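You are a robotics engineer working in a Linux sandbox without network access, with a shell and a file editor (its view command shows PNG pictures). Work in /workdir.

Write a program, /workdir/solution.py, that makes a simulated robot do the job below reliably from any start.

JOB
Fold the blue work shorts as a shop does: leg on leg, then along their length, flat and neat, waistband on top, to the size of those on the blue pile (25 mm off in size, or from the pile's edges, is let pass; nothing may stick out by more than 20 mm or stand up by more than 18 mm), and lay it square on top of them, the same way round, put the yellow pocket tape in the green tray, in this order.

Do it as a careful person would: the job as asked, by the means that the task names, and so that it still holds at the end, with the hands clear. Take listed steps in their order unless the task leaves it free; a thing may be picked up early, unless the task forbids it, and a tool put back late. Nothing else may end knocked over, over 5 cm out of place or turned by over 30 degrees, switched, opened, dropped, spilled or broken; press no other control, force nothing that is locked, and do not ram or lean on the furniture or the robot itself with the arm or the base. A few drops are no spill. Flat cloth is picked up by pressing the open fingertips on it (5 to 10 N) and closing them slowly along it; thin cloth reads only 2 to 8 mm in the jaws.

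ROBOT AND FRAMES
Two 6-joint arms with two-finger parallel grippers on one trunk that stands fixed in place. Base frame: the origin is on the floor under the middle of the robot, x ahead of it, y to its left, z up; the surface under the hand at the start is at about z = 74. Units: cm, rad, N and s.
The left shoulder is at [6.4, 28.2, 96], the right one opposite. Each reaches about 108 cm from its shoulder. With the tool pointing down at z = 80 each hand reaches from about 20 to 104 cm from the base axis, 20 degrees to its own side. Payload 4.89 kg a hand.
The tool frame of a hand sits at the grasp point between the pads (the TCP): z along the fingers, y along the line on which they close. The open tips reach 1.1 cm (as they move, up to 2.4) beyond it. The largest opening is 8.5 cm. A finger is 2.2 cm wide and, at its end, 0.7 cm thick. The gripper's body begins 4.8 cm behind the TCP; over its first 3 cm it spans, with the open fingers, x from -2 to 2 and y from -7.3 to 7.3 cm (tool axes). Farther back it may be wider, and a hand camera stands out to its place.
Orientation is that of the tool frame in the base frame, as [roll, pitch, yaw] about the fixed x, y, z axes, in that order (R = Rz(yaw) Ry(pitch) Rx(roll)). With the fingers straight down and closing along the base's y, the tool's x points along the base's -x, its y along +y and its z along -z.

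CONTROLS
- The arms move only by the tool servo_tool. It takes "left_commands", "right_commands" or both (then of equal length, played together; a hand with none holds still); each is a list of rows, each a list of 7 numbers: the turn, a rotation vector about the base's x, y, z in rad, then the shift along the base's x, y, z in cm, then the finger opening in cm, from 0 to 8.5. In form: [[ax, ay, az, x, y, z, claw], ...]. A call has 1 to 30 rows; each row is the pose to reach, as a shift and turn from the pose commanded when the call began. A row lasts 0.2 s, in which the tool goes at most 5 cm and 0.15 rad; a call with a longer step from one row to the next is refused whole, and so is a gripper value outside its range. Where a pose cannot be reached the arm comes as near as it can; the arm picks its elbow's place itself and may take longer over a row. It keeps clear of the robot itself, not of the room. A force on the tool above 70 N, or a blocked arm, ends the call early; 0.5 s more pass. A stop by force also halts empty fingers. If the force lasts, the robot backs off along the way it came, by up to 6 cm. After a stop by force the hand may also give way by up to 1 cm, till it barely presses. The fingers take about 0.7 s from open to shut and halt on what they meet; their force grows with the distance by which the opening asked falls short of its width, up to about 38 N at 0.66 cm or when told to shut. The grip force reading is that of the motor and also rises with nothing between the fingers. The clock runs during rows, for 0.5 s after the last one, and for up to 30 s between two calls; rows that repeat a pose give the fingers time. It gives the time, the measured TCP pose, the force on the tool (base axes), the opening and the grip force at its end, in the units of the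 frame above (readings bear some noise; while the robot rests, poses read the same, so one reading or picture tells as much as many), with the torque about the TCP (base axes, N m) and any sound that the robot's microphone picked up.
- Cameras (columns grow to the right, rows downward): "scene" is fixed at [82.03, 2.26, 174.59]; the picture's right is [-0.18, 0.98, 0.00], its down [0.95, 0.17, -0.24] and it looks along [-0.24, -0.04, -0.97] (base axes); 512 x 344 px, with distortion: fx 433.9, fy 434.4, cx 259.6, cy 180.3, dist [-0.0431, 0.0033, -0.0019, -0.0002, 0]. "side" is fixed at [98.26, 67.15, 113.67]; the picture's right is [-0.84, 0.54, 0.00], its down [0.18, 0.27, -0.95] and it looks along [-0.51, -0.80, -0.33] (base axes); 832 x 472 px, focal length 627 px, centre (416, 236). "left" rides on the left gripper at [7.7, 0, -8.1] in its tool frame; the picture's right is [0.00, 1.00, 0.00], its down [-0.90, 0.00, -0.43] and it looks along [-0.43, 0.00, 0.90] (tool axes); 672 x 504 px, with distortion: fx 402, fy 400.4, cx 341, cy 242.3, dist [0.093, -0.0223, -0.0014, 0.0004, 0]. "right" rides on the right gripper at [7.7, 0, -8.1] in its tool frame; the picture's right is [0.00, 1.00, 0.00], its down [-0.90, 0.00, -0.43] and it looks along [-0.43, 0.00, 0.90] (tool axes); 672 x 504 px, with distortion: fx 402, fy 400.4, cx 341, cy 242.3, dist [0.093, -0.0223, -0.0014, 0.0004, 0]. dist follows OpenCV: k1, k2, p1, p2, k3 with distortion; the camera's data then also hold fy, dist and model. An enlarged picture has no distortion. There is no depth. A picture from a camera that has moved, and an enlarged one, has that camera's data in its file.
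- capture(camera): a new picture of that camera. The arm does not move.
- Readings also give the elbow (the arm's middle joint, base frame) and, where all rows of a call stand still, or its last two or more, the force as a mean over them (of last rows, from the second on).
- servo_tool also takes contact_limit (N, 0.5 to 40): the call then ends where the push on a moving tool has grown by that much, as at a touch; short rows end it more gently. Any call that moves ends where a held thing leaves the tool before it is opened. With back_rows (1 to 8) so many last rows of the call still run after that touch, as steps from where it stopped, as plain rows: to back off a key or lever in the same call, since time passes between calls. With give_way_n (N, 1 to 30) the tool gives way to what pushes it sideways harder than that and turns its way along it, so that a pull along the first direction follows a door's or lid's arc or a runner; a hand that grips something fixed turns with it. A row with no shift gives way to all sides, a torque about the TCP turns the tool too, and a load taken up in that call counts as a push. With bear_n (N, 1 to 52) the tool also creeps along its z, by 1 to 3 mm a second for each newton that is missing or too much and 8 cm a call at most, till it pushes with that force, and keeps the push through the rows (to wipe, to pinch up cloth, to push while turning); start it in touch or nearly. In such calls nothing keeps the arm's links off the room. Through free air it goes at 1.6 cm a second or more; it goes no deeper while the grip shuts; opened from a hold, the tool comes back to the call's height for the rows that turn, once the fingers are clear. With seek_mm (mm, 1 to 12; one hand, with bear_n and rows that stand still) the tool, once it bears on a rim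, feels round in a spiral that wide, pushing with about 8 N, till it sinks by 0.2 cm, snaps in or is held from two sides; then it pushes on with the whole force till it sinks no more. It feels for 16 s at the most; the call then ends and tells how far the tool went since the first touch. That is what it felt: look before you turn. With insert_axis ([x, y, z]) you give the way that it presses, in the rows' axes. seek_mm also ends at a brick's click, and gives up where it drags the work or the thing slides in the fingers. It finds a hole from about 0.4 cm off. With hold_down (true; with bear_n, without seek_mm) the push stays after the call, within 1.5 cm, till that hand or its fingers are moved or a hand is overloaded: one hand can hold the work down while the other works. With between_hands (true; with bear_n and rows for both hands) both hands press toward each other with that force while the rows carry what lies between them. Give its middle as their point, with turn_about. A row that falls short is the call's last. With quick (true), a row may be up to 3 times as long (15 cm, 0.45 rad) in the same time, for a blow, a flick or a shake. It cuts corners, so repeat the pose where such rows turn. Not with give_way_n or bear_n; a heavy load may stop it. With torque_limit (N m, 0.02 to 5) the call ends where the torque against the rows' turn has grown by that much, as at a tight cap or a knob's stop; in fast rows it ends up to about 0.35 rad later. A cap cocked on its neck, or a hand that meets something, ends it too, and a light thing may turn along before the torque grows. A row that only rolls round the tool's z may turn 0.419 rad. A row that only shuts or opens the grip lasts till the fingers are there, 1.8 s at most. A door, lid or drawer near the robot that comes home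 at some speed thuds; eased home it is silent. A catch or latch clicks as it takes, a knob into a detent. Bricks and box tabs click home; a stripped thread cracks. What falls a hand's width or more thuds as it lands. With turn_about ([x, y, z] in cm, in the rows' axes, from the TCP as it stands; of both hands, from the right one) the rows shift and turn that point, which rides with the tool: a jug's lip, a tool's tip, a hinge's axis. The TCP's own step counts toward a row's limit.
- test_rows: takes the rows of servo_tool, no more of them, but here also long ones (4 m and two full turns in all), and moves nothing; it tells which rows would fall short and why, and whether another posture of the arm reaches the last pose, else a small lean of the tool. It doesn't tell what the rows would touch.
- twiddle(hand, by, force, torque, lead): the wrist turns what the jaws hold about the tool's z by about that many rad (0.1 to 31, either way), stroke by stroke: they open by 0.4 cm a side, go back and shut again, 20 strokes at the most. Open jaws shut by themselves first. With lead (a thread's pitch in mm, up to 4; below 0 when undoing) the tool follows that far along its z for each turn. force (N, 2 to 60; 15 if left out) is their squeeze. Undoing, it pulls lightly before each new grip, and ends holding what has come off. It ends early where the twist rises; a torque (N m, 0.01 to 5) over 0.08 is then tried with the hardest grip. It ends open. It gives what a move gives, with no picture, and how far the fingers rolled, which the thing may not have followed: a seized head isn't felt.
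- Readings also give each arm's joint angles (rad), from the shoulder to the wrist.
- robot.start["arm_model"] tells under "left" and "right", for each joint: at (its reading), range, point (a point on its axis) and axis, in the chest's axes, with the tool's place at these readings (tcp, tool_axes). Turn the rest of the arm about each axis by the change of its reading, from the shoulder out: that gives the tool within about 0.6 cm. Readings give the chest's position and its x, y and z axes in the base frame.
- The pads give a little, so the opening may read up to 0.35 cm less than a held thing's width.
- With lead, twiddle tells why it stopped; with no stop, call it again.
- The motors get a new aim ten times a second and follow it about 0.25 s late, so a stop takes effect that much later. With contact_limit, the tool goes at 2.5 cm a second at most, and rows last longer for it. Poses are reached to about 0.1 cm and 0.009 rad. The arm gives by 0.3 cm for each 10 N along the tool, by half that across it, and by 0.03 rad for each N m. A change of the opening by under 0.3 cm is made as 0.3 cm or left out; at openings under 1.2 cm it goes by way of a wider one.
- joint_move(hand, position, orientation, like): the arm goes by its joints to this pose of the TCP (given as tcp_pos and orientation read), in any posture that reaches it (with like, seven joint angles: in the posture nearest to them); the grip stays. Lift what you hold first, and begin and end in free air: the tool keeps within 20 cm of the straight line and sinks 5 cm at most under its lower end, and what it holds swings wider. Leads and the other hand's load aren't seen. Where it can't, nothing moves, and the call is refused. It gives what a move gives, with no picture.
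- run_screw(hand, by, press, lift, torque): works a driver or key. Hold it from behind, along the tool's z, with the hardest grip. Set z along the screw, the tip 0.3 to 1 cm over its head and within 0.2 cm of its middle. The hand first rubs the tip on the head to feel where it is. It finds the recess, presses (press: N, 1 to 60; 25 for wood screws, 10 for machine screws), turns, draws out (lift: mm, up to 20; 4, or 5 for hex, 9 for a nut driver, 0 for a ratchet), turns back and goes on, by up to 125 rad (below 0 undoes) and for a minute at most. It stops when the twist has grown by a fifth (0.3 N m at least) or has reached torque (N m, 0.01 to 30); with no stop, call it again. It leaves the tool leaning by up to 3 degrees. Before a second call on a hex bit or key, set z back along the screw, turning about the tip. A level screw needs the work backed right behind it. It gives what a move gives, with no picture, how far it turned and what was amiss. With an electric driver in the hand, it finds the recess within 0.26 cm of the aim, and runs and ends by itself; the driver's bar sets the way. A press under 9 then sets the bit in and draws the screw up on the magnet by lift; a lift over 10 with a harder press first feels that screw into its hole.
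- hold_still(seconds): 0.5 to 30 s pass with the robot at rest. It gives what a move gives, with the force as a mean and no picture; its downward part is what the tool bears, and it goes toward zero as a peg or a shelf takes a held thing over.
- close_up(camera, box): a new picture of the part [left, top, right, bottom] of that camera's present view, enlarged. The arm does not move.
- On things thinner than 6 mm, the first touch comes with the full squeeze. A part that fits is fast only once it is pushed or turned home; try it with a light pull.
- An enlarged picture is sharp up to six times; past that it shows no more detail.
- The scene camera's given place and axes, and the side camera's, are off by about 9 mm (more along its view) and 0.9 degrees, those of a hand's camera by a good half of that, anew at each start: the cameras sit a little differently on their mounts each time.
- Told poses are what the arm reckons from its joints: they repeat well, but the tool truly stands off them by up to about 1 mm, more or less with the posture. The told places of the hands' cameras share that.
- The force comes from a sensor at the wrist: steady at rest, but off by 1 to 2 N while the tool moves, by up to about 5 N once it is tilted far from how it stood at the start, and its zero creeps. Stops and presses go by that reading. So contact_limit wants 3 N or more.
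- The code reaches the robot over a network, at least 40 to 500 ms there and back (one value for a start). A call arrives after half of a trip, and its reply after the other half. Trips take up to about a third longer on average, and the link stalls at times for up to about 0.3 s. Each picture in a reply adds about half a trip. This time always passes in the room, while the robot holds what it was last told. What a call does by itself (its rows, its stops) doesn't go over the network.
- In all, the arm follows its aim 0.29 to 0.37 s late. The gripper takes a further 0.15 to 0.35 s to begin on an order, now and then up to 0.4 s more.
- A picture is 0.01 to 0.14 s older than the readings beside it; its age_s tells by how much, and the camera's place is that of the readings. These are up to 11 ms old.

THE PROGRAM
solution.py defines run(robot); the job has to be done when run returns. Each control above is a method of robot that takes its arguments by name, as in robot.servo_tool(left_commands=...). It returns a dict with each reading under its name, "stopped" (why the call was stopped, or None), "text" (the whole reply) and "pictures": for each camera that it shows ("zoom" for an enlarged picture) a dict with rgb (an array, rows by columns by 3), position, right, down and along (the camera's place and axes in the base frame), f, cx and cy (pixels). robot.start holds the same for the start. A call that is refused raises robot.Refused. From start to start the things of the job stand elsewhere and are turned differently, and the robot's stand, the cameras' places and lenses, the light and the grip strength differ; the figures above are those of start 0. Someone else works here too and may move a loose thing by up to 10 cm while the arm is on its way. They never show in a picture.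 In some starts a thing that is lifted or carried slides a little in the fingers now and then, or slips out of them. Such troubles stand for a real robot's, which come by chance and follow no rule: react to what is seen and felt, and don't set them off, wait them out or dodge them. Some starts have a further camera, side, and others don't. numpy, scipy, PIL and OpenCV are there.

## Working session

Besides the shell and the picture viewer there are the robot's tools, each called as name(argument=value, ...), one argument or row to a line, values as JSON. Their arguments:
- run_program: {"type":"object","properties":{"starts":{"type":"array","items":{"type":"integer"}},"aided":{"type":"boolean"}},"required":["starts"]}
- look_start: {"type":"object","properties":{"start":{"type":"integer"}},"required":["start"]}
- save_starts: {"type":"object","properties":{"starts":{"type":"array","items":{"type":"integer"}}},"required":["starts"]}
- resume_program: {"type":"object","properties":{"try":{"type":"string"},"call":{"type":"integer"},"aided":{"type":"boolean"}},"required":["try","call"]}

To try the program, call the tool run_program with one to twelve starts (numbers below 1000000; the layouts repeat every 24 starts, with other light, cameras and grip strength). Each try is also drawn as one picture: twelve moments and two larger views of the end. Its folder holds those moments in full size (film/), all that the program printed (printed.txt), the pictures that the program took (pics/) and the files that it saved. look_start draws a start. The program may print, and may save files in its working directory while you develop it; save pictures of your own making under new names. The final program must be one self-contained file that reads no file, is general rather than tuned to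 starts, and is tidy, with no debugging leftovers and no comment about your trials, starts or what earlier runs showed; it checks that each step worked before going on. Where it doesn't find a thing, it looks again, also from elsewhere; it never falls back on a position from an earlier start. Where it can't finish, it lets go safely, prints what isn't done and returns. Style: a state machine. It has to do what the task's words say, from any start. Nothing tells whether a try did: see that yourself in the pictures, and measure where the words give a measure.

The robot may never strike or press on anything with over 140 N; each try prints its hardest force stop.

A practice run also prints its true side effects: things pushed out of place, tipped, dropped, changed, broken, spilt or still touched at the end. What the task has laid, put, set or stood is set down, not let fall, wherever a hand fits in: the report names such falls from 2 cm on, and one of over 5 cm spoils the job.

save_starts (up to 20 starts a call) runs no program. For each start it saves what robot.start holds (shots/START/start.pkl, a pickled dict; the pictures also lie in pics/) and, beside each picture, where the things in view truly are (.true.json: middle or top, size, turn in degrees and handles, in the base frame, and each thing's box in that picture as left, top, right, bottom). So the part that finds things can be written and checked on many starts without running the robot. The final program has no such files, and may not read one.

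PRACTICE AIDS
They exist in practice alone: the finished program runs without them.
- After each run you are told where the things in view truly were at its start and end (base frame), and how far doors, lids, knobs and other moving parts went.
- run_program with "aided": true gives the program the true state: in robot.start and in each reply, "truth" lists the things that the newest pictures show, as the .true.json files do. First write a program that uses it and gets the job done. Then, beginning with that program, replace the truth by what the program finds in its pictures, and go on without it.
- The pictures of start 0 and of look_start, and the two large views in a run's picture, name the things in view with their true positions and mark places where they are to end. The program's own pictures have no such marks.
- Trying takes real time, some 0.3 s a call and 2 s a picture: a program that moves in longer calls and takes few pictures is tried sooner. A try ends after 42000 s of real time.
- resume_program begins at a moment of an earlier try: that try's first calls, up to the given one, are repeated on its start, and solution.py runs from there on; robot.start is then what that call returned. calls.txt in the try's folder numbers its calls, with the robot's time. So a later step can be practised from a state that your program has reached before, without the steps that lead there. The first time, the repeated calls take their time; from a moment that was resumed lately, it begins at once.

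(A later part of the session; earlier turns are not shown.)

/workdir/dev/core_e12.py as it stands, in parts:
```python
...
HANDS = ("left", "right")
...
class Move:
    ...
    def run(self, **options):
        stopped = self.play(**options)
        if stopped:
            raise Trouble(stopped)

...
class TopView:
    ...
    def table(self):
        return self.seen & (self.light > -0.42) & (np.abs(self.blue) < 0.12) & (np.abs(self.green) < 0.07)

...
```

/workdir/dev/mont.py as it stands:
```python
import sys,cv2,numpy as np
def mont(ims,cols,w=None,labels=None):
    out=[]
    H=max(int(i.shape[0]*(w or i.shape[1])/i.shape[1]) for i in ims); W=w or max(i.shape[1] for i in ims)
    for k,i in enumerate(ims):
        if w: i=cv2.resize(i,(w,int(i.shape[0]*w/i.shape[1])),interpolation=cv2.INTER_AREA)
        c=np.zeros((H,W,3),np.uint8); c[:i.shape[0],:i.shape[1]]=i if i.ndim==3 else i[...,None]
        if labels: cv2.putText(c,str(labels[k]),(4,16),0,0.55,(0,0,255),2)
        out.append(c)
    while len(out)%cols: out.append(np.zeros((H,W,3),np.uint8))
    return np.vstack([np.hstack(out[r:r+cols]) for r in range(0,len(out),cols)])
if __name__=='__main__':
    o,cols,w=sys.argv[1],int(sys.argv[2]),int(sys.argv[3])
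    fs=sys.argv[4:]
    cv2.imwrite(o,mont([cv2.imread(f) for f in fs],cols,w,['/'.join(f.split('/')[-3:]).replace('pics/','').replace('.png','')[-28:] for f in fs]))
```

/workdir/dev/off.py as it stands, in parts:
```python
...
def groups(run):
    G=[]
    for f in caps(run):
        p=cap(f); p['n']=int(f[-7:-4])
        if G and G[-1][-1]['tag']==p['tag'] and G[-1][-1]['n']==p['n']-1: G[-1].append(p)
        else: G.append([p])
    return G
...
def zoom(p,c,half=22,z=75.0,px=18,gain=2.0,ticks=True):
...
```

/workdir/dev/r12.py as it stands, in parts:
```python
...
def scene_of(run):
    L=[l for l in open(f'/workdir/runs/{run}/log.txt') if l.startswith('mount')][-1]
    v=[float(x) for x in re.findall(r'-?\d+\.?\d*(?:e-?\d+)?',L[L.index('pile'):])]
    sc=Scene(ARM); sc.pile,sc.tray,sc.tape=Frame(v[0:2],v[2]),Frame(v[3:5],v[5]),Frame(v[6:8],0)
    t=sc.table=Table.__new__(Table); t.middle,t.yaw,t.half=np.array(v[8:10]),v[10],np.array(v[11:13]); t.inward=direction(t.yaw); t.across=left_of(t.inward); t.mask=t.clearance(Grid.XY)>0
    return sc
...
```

```bash
cd /workdir/dev; cat r11.py; cat r12.py | head -40; for r in 24 28 30 31 49 71; do echo "#### $r"; grep -E '^==|^area|TROUBLE|^doubled|^covers' ../runs/014_start$r/log.txt | cut -c1-250 | uniq | head -70; done
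```

```text
from off import *
import sys
def sheet(run,tags,out,cols=4,half=(34,48),px=5,c=(80,5)):
    ims=[]
    for g in groups(run):
        if g[0]['tag'] in tags:
            ps=[p for p in g if p['camera'] in HANDS]
            if not ps: continue
            if g[0]['tag']=='CHECK_LEGS': ps=ps[:1]
            im=zoom(ps,c,half,74.7,px,2.5)
            cv2.putText(im,'%s %s #%d'%(run[4:],g[0]['tag'],g[0]['n']),(30,im.shape[0]-8),0,0.5,(0,255,255),1); ims.append(im)
    return ims
if __name__=='__main__':
    ims=[]
    for r in sys.argv[1].split(','): ims+=sheet(r,sys.argv[2].split(','),None)
    cv2.imwrite('/tmp/a.png',mont(ims,4,480))
from off import *
import importlib.util
exec(open('/workdir/dev/job.py').read())
import ast
def scene_of(run):
    L=[l for l in open(f'/workdir/runs/{run}/log.txt') if l.startswith('mount')][-1]
    v=[float(x) for x in re.findall(r'-?\d+\.?\d*(?:e-?\d+)?',L[L.index('pile'):])]
    sc=Scene(ARM); sc.pile,sc.tray,sc.tape=Frame(v[0:2],v[2]),Frame(v[3:5],v[5]),Frame(v[6:8],0)
    t=sc.table=Table.__new__(Table); t.middle,t.yaw,t.half=np.array(v[8:10]),v[10],np.array(v[11:13]); t.inward=direction(t.yaw); t.across=left_of(t.inward); t.mask=t.clearance(Grid.XY)>0
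    return sc
if __name__=='__main__':
  ims=[]
  for r in sys.argv[1].split(','):
    sc=scene_of(r)
    for g in groups(r):
        if g[0]['tag']!='TAKE_TAIL': continue
        sh=sc.shorts(g[:1]); c=(76,12); im=zoom(g[:1],c,(22,26),74.7,9,2.5)
        px=lambda p:(int((c[1]+26-p[1])*9),int((c[0]+22-p[0])*9))
        for tip,way,ang in corners(sh.mask,3.0): cv2.circle(im,px(tip),7,(255,0,255),1); cv2.putText(im,'%d'%ang,px(tip-3*way),0,0.5,(255,0,255),1)
        cv2.polylines(im,[np.array([px(p) for p in Grid.outline(sh.mask)])],True,(0,255,0),1)
        cv2.putText(im,r,(30,im.shape[0]-8),0,0.5,(0,255,255),1); ims.append(im)
  cv2.imwrite('/tmp/a.png',mont(ims,4,468))
#### 24
== SURVEY
== CALIBRATE
== PARK_TAPE
== INSPECT
area 542.125 waist None
== LIFT_HEAP
== TAKE_TAIL
== SPREAD
== INSPECT
area 1491.9375 waist None
== REGRIP
== SPREAD
== INSPECT
area 1536.625 waist None
== REGRIP
== SPREAD
== INSPECT
area 1412.875 waist None
== REGRIP
== SPREAD
== INSPECT
area 1609.0 waist Waist(seam=(array([61.7, 17.5]), array([84.4, 18.5])), grips=[(array([67.8,  3.6]), array([-0.9, -0.4])), (array([64.7, 33.5]), array([-1. ,  0.1]))])
== OPEN_OUT
== INSPECT
area 1360.0 waist None
== REGRIP
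== SPREAD
== INSPECT
area 1540.5625 waist Waist(seam=(array([89.1, 18. ]), array([66.5, 18.1])), grips=[(array([89.6, 26.9]), array([ 0.9, -0.3])), (array([88.8,  2.9]), array([1. , 0.1]))])
== OPEN_OUT
== INSPECT
area 1986.6875 waist Waist(seam=(array([95.9, 12.2]), array([73.2, 13.6])), grips=[(array([96. , 27.1]), array([ 1. , -0.1])), (array([93.9, -4. ]), array([1., 0.]))])
== LEG_ON_LEG
doubled [95. 32.] 5.0 C [-2.6, 0.9, 75.8] W [-4.1, 19.6, 76.2] [-2.3, 16.8, 74.9] H [-46.0, 24.2, 70.1] [-48.9, 27.1, 72.6] top 78.1 box [[-46.7, 2.8], [-48.6, 28.3], [-3.5, 19.5], [-2.2, 0.6]] twist {'left': 4.884981308350689e-15, 'right': -4.440892
== CHECK_LEGS
TROUBLE Trouble('an arm fell short')
== trouble
== CHECK_LEGS
doubled [94.1 30.3] -1.3278713394812245 C [-1.6, -0.5, 75.8] W [-1.1, 18.3, 76.2] [0.5, 15.2, 74.9] H [-42.2, 27.4, 70.1] [-44.7, 30.7, 72.6] top 78.1 box [[-45.3, 6.3], [-44.4, 31.8], [-0.5, 18.1], [-1.2, -0.8]] twist {'left': 4.884981308350689e-15,
covers 0.9960207612456747 beyond 2.5 pile [ 70.1 -18.2] 4.596265355692481
== LEG_ON_LEG
doubled [95. 32.] 5.0 C [-1.9, -0.3, 75.0] W [-2.7, 16.8, 77.0] [-0.1, 14.7, 75.3] H [-46.4, 27.9, 73.8] [-47.9, 25.3, 75.2] top 78.0 box [[-45.4, 1.3], [-46.3, 29.3], [0.0, 14.9], [-1.6, -0.7]] twist {'left': 3.3306690738754696e-15, 'right': -2.2204
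== CHECK_LEGS
#### 28
== SURVEY
== CALIBRATE
== PARK_TAPE
== INSPECT
area 529.9375 waist None
== LIFT_HEAP
== TAKE_TAIL
TROUBLE Trouble('a pinch missed the cloth')
== trouble
== TAKE_TAIL
== SPREAD
== INSPECT
area 1512.9375 waist None
== REGRIP
== SPREAD
== INSPECT
area 1643.0625 waist Waist(seam=(array([87.3, 32.3]), array([64.8, 29. ])), grips=[(array([83.9, 48.9]), array([1. , 0.1])), (array([89.6, 16.7]), array([0.9, 0.3]))])
== OPEN_OUT
== REGRIP
== SPREAD
== INSPECT
area 1575.6875 waist None
== REGRIP
== SPREAD
== INSPECT
area 1446.3125 waist None
== REGRIP
== SPREAD
== INSPECT
area 1283.25 waist None
== REGRIP
== SPREAD
== INSPECT
area 1285.9375 waist None
== REGRIP
== SPREAD
== INSPECT
area 869.3125 waist None
== LIFT_HEAP
== TAKE_TAIL
== SPREAD
#### 30
== SURVEY
== CALIBRATE
== PARK_TAPE
== INSPECT
area 525.75 waist None
== LIFT_HEAP
== TAKE_TAIL
== SPREAD
== INSPECT
area 1397.0 waist None
== REGRIP
== SPREAD
== INSPECT
area 1215.5 waist Waist(seam=None, grips=[(array([65.8, 10.4]), array([ 0.5, -0.9])), (array([46.8, -2.5]), array([ 0.7, -0.7]))])
== OPEN_OUT
== INSPECT
area 1811.3125 waist None
== REGRIP
== SPREAD
== INSPECT
area 1205.3125 waist None
== REGRIP
== SPREAD
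== INSPECT
area 979.25 waist None
== REGRIP
== SPREAD
== INSPECT
area 1569.6875 waist Waist(seam=(array([75. , 14.8]), array([52.3, 14.3])), grips=[(array([73.1, 31.5]), array([ 1. , -0.1])), (array([70.7, -2.3]), array([ 1. , -0.2]))])
== OPEN_OUT
== INSPECT
area 1868.5625 waist None
== REGRIP
== SPREAD
#### 31
== SURVEY
== CALIBRATE
== PARK_TAPE
== INSPECT
TROUBLE Trouble('an arm fell short')
== trouble
== INSPECT
TROUBLE Trouble('an arm fell short')
== trouble
== INSPECT
area 553.5625 waist None
== LIFT_HEAP
== TAKE_TAIL
== SPREAD
== INSPECT
area 1370.75 waist None
== REGRIP
== SPREAD
== INSPECT
area 1355.6875 waist Waist(seam=(array([84.2,  2.6]), array([73.2, 20.3])), grips=[(array([97.4, 12.9]), array([ 0.5, -0.9])), (array([69.1, -5.1]), array([ 0.5, -0.9]))])
== OPEN_OUT
== INSPECT
area 1819.0625 waist Waist(seam=(array([84.2,  2.6]), array([73.2, 20.3])), grips=[(array([97.4, 12.9]), array([ 0.5, -0.9])), (array([69.1, -5.1]), array([ 0.5, -0.9]))])
== PARK_TAPE
TROUBLE Trouble('no view of that place')
== trouble
== PARK_TAPE
TROUBLE Trouble('no view of that place')
== trouble
== PARK_TAPE
TROUBLE Trouble('no view of that place')
== trouble
== PARK_TAPE
== INSPECT
area 1813.5625 waist Waist(seam=(array([93.5, -4.4]), array([74.9,  8.5])), grips=[(array([101.8,  10.3]), array([ 0.8, -0.6])), (array([ 83.5, -17.9]), array([ 0.9, -0.5]))])
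== LEG_ON_LEG
doubled [101. -10.] -55.0 C [-1.5, 1.5, 75.4] W [-4.2, 20.1, 76.4] [-2.5, 18.6, 74.7] H [-44.1, 24.8, 68.1] [-48.5, 23.6, 72.0] top 78.3 box [[-49.1, 23.7], [-2.5, 18.8], [-1.5, 1.5], [-48.0, 9.4]] twist {'left': -180.0, 'right': -180.0}
== CHECK_LEGS
doubled [99.6 -9. ] -57.95249464659719 C [0.2, 0.9, 75.4] W [-1.6, 19.6, 76.4] [-0.0, 18.0, 74.7] H [-41.2, 26.3, 68.1] [-45.7, 25.4, 72.0] top 78.3 box [[-46.2, 25.6], [0.0, 18.2], [0.2, 0.9], [-45.8, 11.2]] twist {'left': -180.0, 'right': -180.0}
covers 0.993908193908194 beyond 0.699999988079071 pile [ 57.1 -12. ] -34.371641216918476
== FOLD
== STACK
== CHECK_STACK
== PRESS
== CHECK_STACK
== STOW_TAPE
TROUBLE Trouble('no view of that place')
== trouble
== STOW_TAPE
TROUBLE Trouble('no view of that place')
== trouble
== STOW_TAPE
TROUBLE Trouble('no view of that place')
== trouble
== STOW_TAPE
TROUBLE Trouble('no view of that place')
== trouble
== STOW_TAPE
TROUBLE Trouble('no view of that place')
== trouble
== STOW_TAPE
TROUBLE Trouble('no view of that place')
== trouble
== STOW_TAPE
TROUBLE Trouble('no view of that place')
== trouble
== STOW_TAPE
TROUBLE Trouble('no view of that place')
== trouble
== STOW_TAPE
#### 49
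== SURVEY
== CALIBRATE
== PARK_TAPE
== INSPECT
area 536.5 waist None
== LIFT_HEAP
== TAKE_TAIL
TROUBLE Trouble('stopped in row 14 (left hand): the held thing left the tool; the commanded pose is now the measured one')
== trouble
== INSPECT
area 585.875 waist None
== LIFT_HEAP
== TAKE_TAIL
== SPREAD
== INSPECT
area 1501.0 waist None
== REGRIP
== SPREAD
== INSPECT
area 1810.5 waist None
== REGRIP
== SPREAD
== INSPECT
area 1647.0625 waist Waist(seam=(array([90.1,  6.5]), array([67.4,  8. ])), grips=[(array([87. , 22.7]), array([1. , 0.3])), (array([86.5, -9.4]), array([ 1. , -0.1]))])
== OPEN_OUT
== INSPECT
area 2178.125 waist Waist(seam=(array([97.3, 10.1]), array([75.5, 11.3])), grips=[(array([95. , 28.1]), array([1., 0.])), (array([95.3, -6.9]), array([1., 0.]))])
== LEG_ON_LEG
TROUBLE Trouble('an arm fell short')
== trouble
== SPREAD
TROUBLE Trouble('stopped in row 2 (left hand): the arm was blocked (arm near the other arm); the commanded pose is now the measured one')
== trouble
== SPREAD
TROUBLE Trouble('an arm fell short')
== trouble
== SPREAD
TROUBLE Trouble('stopped in row 1 (left hand): the arm was blocked (arm near the other arm); the commanded pose is now the measured one')
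== trouble
== SPREAD
TROUBLE Trouble('stopped in row 1 (left hand): the arm was blocked (arm near the other arm); the commanded pose is now the measured one')
== trouble
== SPREAD
TROUBLE Trouble('stopped in row 1 (left hand): the arm was blocked (arm near the other arm); the commanded pose is now the measured one')
== trouble
== SPREAD
TROUBLE Trouble('stopped in row 1 (left hand): the arm was blocked (arm near the other arm); the commanded pose is now the measured one')
== trouble
== SPREAD
TROUBLE Trouble('stopped in row 1 (left hand): the arm was blocked (arm near the other arm); the commanded pose is now the measured one')
== trouble
== SPREAD
TROUBLE Trouble('stopped in row 1 (left hand): the arm was blocked (arm near the other arm); the commanded pose is now the measured one')
== trouble
== SPREAD
TROUBLE Trouble('stopped in row 1 (left hand): the arm was blocked (arm near the other arm); the commanded pose is now the measured one')
== trouble
== SPREAD
TROUBLE Trouble('stopped in row 1 (left hand): the arm was blocked (arm near the other arm); the commanded pose is now the measured one')
== trouble
== SPREAD
TROUBLE Trouble('stopped in row 1 (left hand): the arm was blocked (arm near the other arm); the commanded pose is now the measured one')
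== trouble
== SPREAD
TROUBLE Trouble('stopped in row 1 (left hand): the arm was blocked (arm near the other arm); the commanded pose is now the measured one')
== trouble
== SPREAD
TROUBLE Trouble('stopped in row 1 (left hand): the arm was blocked (arm near the other arm); the commanded pose is now the measured one')
== trouble
== SPREAD
#### 71
== SURVEY
== CALIBRATE
== PARK_TAPE
TROUBLE Trouble("stopped in row 5 (left hand): the force on the tool changed by as much as was asked; the commanded pose now lies on the row's line, as far along as the tool got")
== trouble
== PARK_TAPE
== INSPECT
area 541.125 waist None
== LIFT_HEAP
== TAKE_TAIL
== SPREAD
TROUBLE Trouble('stopped in row 4 (right hand): the held thing left the tool; the commanded pose is now the measured one')
== trouble
== TAKE_TAIL
== SPREAD
== INSPECT
area 1511.3125 waist None
== REGRIP
== SPREAD
== INSPECT
area 1551.4375 waist None
== REGRIP
== SPREAD
== INSPECT
area 1278.3125 waist None
== REGRIP
== SPREAD
== INSPECT
area 1534.0625 waist Waist(seam=(array([91.6,  9.6]), array([69.1, 11.9])), grips=[(array([91.6, 24.3]), array([ 1. , -0.1])), (array([88.7, -4.3]), array([ 1. , -0.1]))])
== OPEN_OUT
== INSPECT
area 1799.5 waist None
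== REGRIP
== SPREAD
== INSPECT
area 1253.5625 waist None
== REGRIP
== SPREAD
TROUBLE Trouble('an arm fell short')
== trouble
== SPREAD
TROUBLE Trouble('stopped in row 1 (left hand): the arm was blocked (arm near the other arm); the commanded pose is now the measured one')
== trouble
== SPREAD
TROUBLE Trouble('stopped in row 1 (left hand): the arm was blocked (arm near the other arm); the commanded pose is now the measured one')
== trouble
== SPREAD
TROUBLE Trouble('stopped in row 1 (left hand): the arm was blocked (arm near the other arm); the commanded pose is now the measured one')
== trouble
== SPREAD
TROUBLE Trouble('stopped in row 1 (left hand): the arm was blocked (arm near the other arm); the commanded pose is now the measured one')
== trouble
== SPREAD
TROUBLE Trouble('stopped in row 1 (left hand): the arm was blocked (arm near the other arm); the commanded pose is now the measured one')
== trouble
== SPREAD
TROUBLE Trouble('stopped in row 1 (left hand): the arm was blocked (arm near the other arm); the commanded pose is now the measured one')
== trouble
== SPREAD
TROUBLE Trouble('stopped in row 1 (left hand): the arm was blocked (arm near the other arm); the commanded pose is now the measured one')
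== trouble
== SPREAD
TROUBLE Trouble('stopped in row 1 (left hand): the arm was blocked (arm near the other arm); the commanded pose is now the measured one')
== trouble
== SPREAD
TROUBLE Trouble('stopped in row 1 (left hand): the arm was blocked (arm near the other arm); the commanded pose is now the measured one')
== trouble
== SPREAD
TROUBLE Trouble('stopped in row 1 (left hand): the arm was blocked (arm near the other arm); the commanded pose is now the measured one')
== trouble
```

```bash
cd /workdir/dev; cat off.py; cat > s1.py <<'E'
"""INSPECT views of a run, in order, with truth marks"""
from r12 import *
def insp(run,tags=('INSPECT',),px=4.6,half=(36,46)):
    ims=[]; sc=scene_of(run); c=(sc.table.middle[0]-5,sc.table.middle[1]+22) if abs(sc.table.yaw)<20 else (80,8)
    for g in groups(run):
        if g[0]['tag'] in tags:
            ps=[p for p in g if p['camera'] in HANDS]
            if not ps: continue
            if g[0]['tag']=='CHECK_LEGS': ps=ps[:1]
            im=zoom(ps,c,half,74.7,px,2.5)
            cv2.putText(im,'%s %s #%d'%(run[4:],g[0]['tag'][:5],g[0]['n']),(30,im.shape[0]-8),0,0.5,(0,255,255),1); ims.append(im)
    return ims
if __name__=='__main__':
    ims=[]
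    for r in sys.argv[1].split(','): ims+=insp(r,sys.argv[2].split(',') if len(sys.argv)>2 else ('INSPECT',))[1:]
    cv2.imwrite('/tmp/a.png',mont(ims,4,470))
E
python3 s1.py 014_start24,014_start49
```

```text
import sys,pickle,glob,re; sys.path.insert(0,'/workdir/dev')
from core import *
from mont import mont
np.set_printoptions(precision=1,suppress=True,linewidth=220)
S0=pickle.load(open('/workdir/shots/3/start.pkl','rb'))
ARM={h:Arm(S0,h) for h in HANDS}
def cap(f):
    p=pickle.load(open(f,'rb')); p['rgb']=cv2.imdecode(p['rgb'],1); s=p['state']
    if 'mounting' in p: p=remounted(p,p['mounting'])
    p['hidden']=robot_mask(p,p['camera'],{h:(ARM[h],np.array(s[h+'_tcp_pos']),Rotation.from_euler('xyz',s[h+'_orientation']).as_matrix(),s[h+'_opening']) for h in HANDS})
    return p
def caps(run): return sorted(glob.glob(f'/workdir/runs/{run}/**/cap*.pkl',recursive=True))
def show(img):
    "grid image -> robot's view (x up, y left), BGR"
    if img.ndim==2: img=np.dstack([img.astype(np.uint8)*255]*3)
    return np.ascontiguousarray(img.transpose(1,0,2)[::-1,::-1,::-1])
def poly(img,pts,col,closed=True,w=1): cv2.polylines(img,[Grid.cells(pts).reshape(-1,1,2)],closed,col,w)
def dot(img,p,col,r=4): cv2.circle(img,tuple(int(v) for v in Grid.cells(np.asarray(p)[:2])),r,col,-1)
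def ortho_of(ps,z=74.7,box=(35,125,-55,65),scale=1,own=True):
    img=np.zeros(Grid.SHAPE+(3,),np.uint8)
    for p in ps:
        v=TopView(p,z); img[v.seen]=v.rgb[v.seen]
    img=(255*(img/255.)**0.7).astype(np.uint8)
    if own:
        for t in ps[-1]['truth'] or []:
            if 'own_corners' in t:
                for k,c in enumerate(t['own_corners']+[t['neck']]): dot(img,c,[(255,0,0),(255,0,0),(0,255,0),(0,255,0),(255,255,0)][k],3)
    (c0,r0),(c1,r1)=Grid.cells((box[0],box[2])),Grid.cells((box[1],box[3]))
    return show(img[r0:r1,c0:c1])
def groups(run):
    G=[]
    for f in caps(run):
        p=cap(f); p['n']=int(f[-7:-4])
        if G and G[-1][-1]['tag']==p['tag'] and G[-1][-1]['n']==p['n']-1: G[-1].append(p)
        else: G.append([p])
    return G
def raw(p):
    im=(255*(p['rgb']/255.)**0.7).astype(np.uint8)[...,::-1]
    return np.ascontiguousarray(im[::-1,::-1] if p['camera'] in HANDS and np.array(p['down'])[2]>0.3 else im)
def zoom(p,c,half=22,z=75.0,px=18,gain=2.0,ticks=True):
    "top view around c, x up / y left, ticks each 10 cm"
    hx,hy=(half,half) if np.isscalar(half) else half
    X,Y=np.meshgrid(c[0]+hx-np.arange(int(2*hx*px))/px,c[1]+hy-np.arange(int(2*hy*px))/px,indexing='ij')
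    ps=p if isinstance(p,list) else [p]; out=np.zeros(X.shape+(3,),np.uint8)
    for q in ps:
        pix,d=project(q,np.dstack([X,Y,np.full(X.shape,z)]))
        ok=cv2.remap(np.uint8(~q['hidden']),pix,None,cv2.INTER_NEAREST).astype(bool)&(d>1)
        if len(ps)==1: ok[:]=True
        out[ok]=cv2.remap(q['rgb'],pix,None,cv2.INTER_CUBIC)[ok]
    im=np.ascontiguousarray((255*(1-np.exp(-gain*out/255.)) /(1-np.exp(-gain))).astype(np.uint8)[...,::-1])
    if ticks:
        for x in range(0,140,10):
            for y in range(-80,80,10):
                u,v=int((c[1]+hy-y)*px),int((c[0]+hx-x)*px); cv2.drawMarker(im,(u,v),(0,0,255),0,5)
                if 0<v<im.shape[0] and 0<=u<10*px: cv2.putText(im,str(x),(2,v),0,0.4,(0,0,255),1)
                if 0<u<im.shape[1] and 0<=v<10*px: cv2.putText(im,str(y),(u,10),0,0.4,(0,0,255),1)
    for t in ps[-1]['truth'] or []:
        if 'own_corners' in t:
            for k,q in enumerate(t['own_corners']+[t['neck']]): cv2.circle(im,(int((c[1]+hy-q[1])*px),int((c[0]+hx-q[0])*px)),4,[(0,0,255),(0,128,255),(0,255,0),(0,160,0),(0,255,255)][k],-1)
    return im
```

View /tmp/a.png

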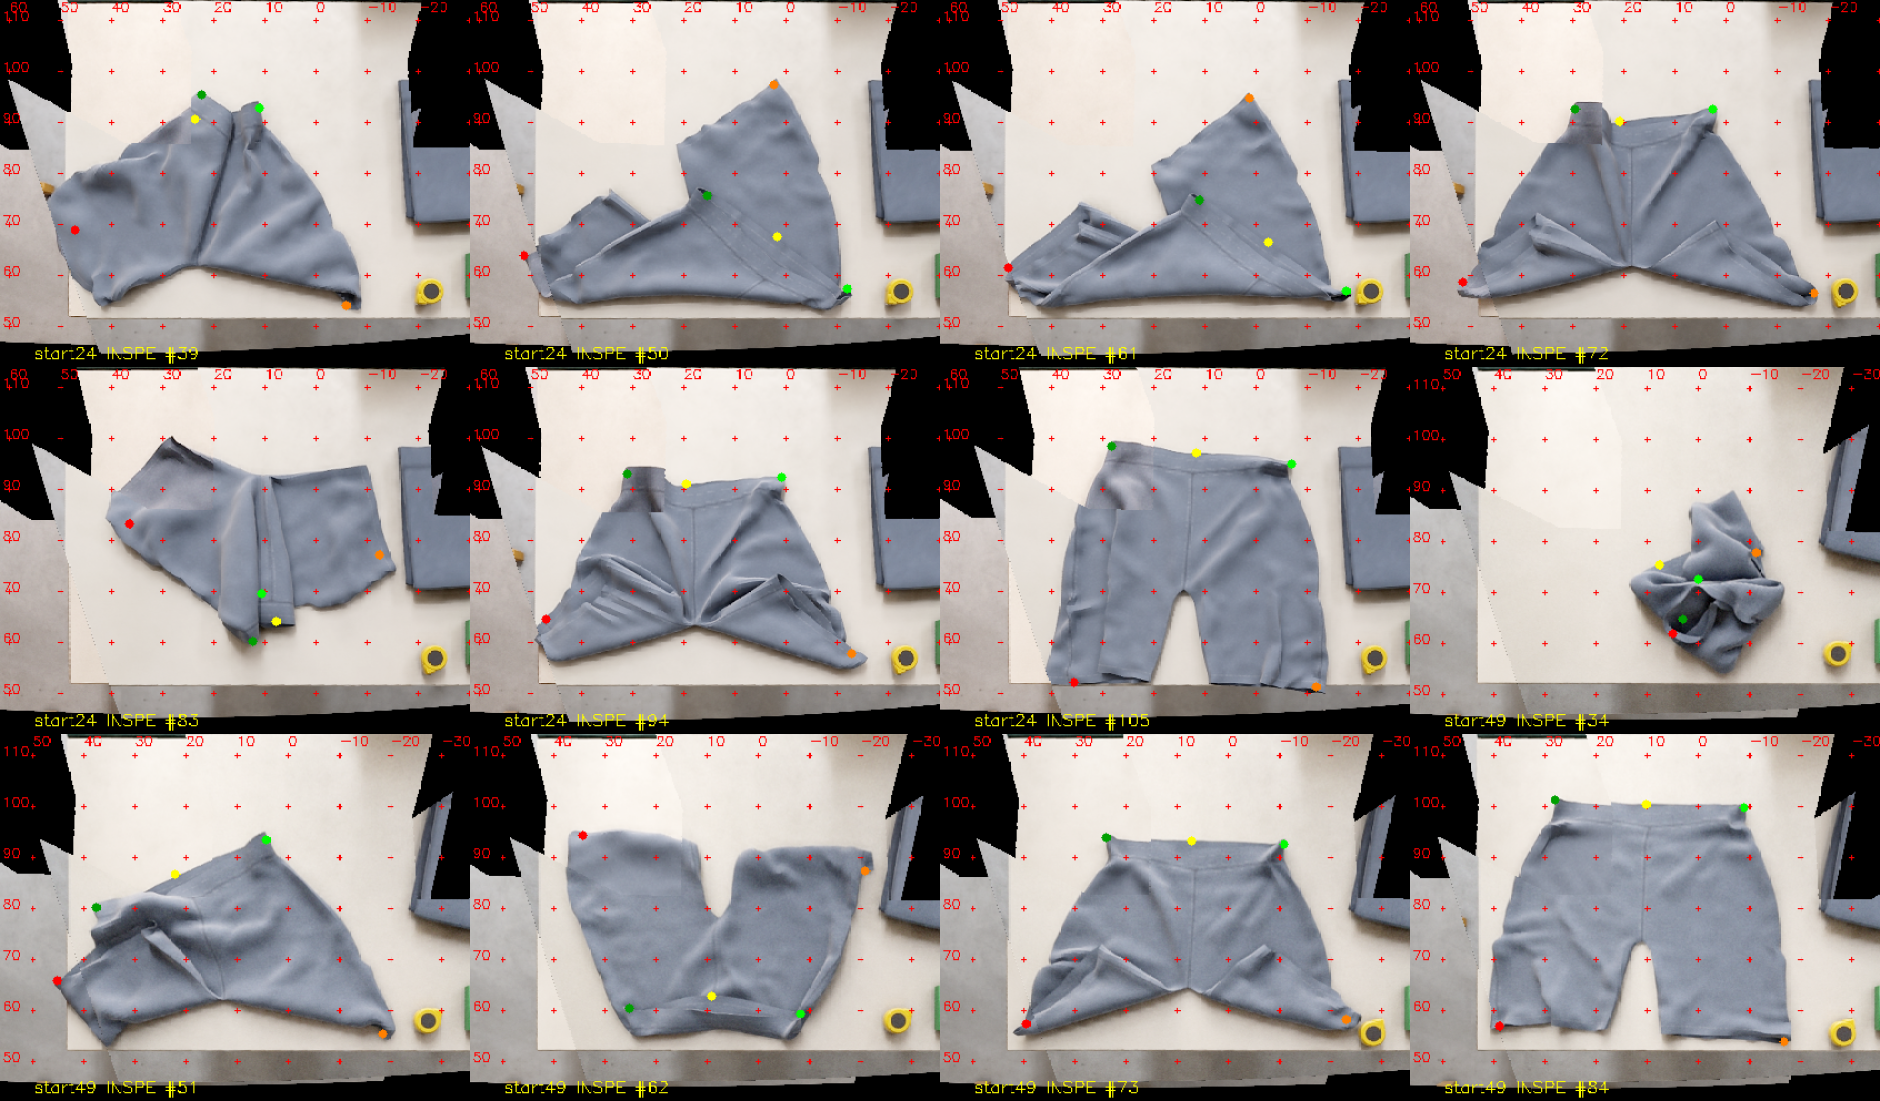

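```bash
cd /workdir/dev; python3 s1.py 014_start28,014_start30; cp /tmp/a.png /tmp/b.png; python3 s1.py 014_start71,014_start31
```

```text
(no output)
```

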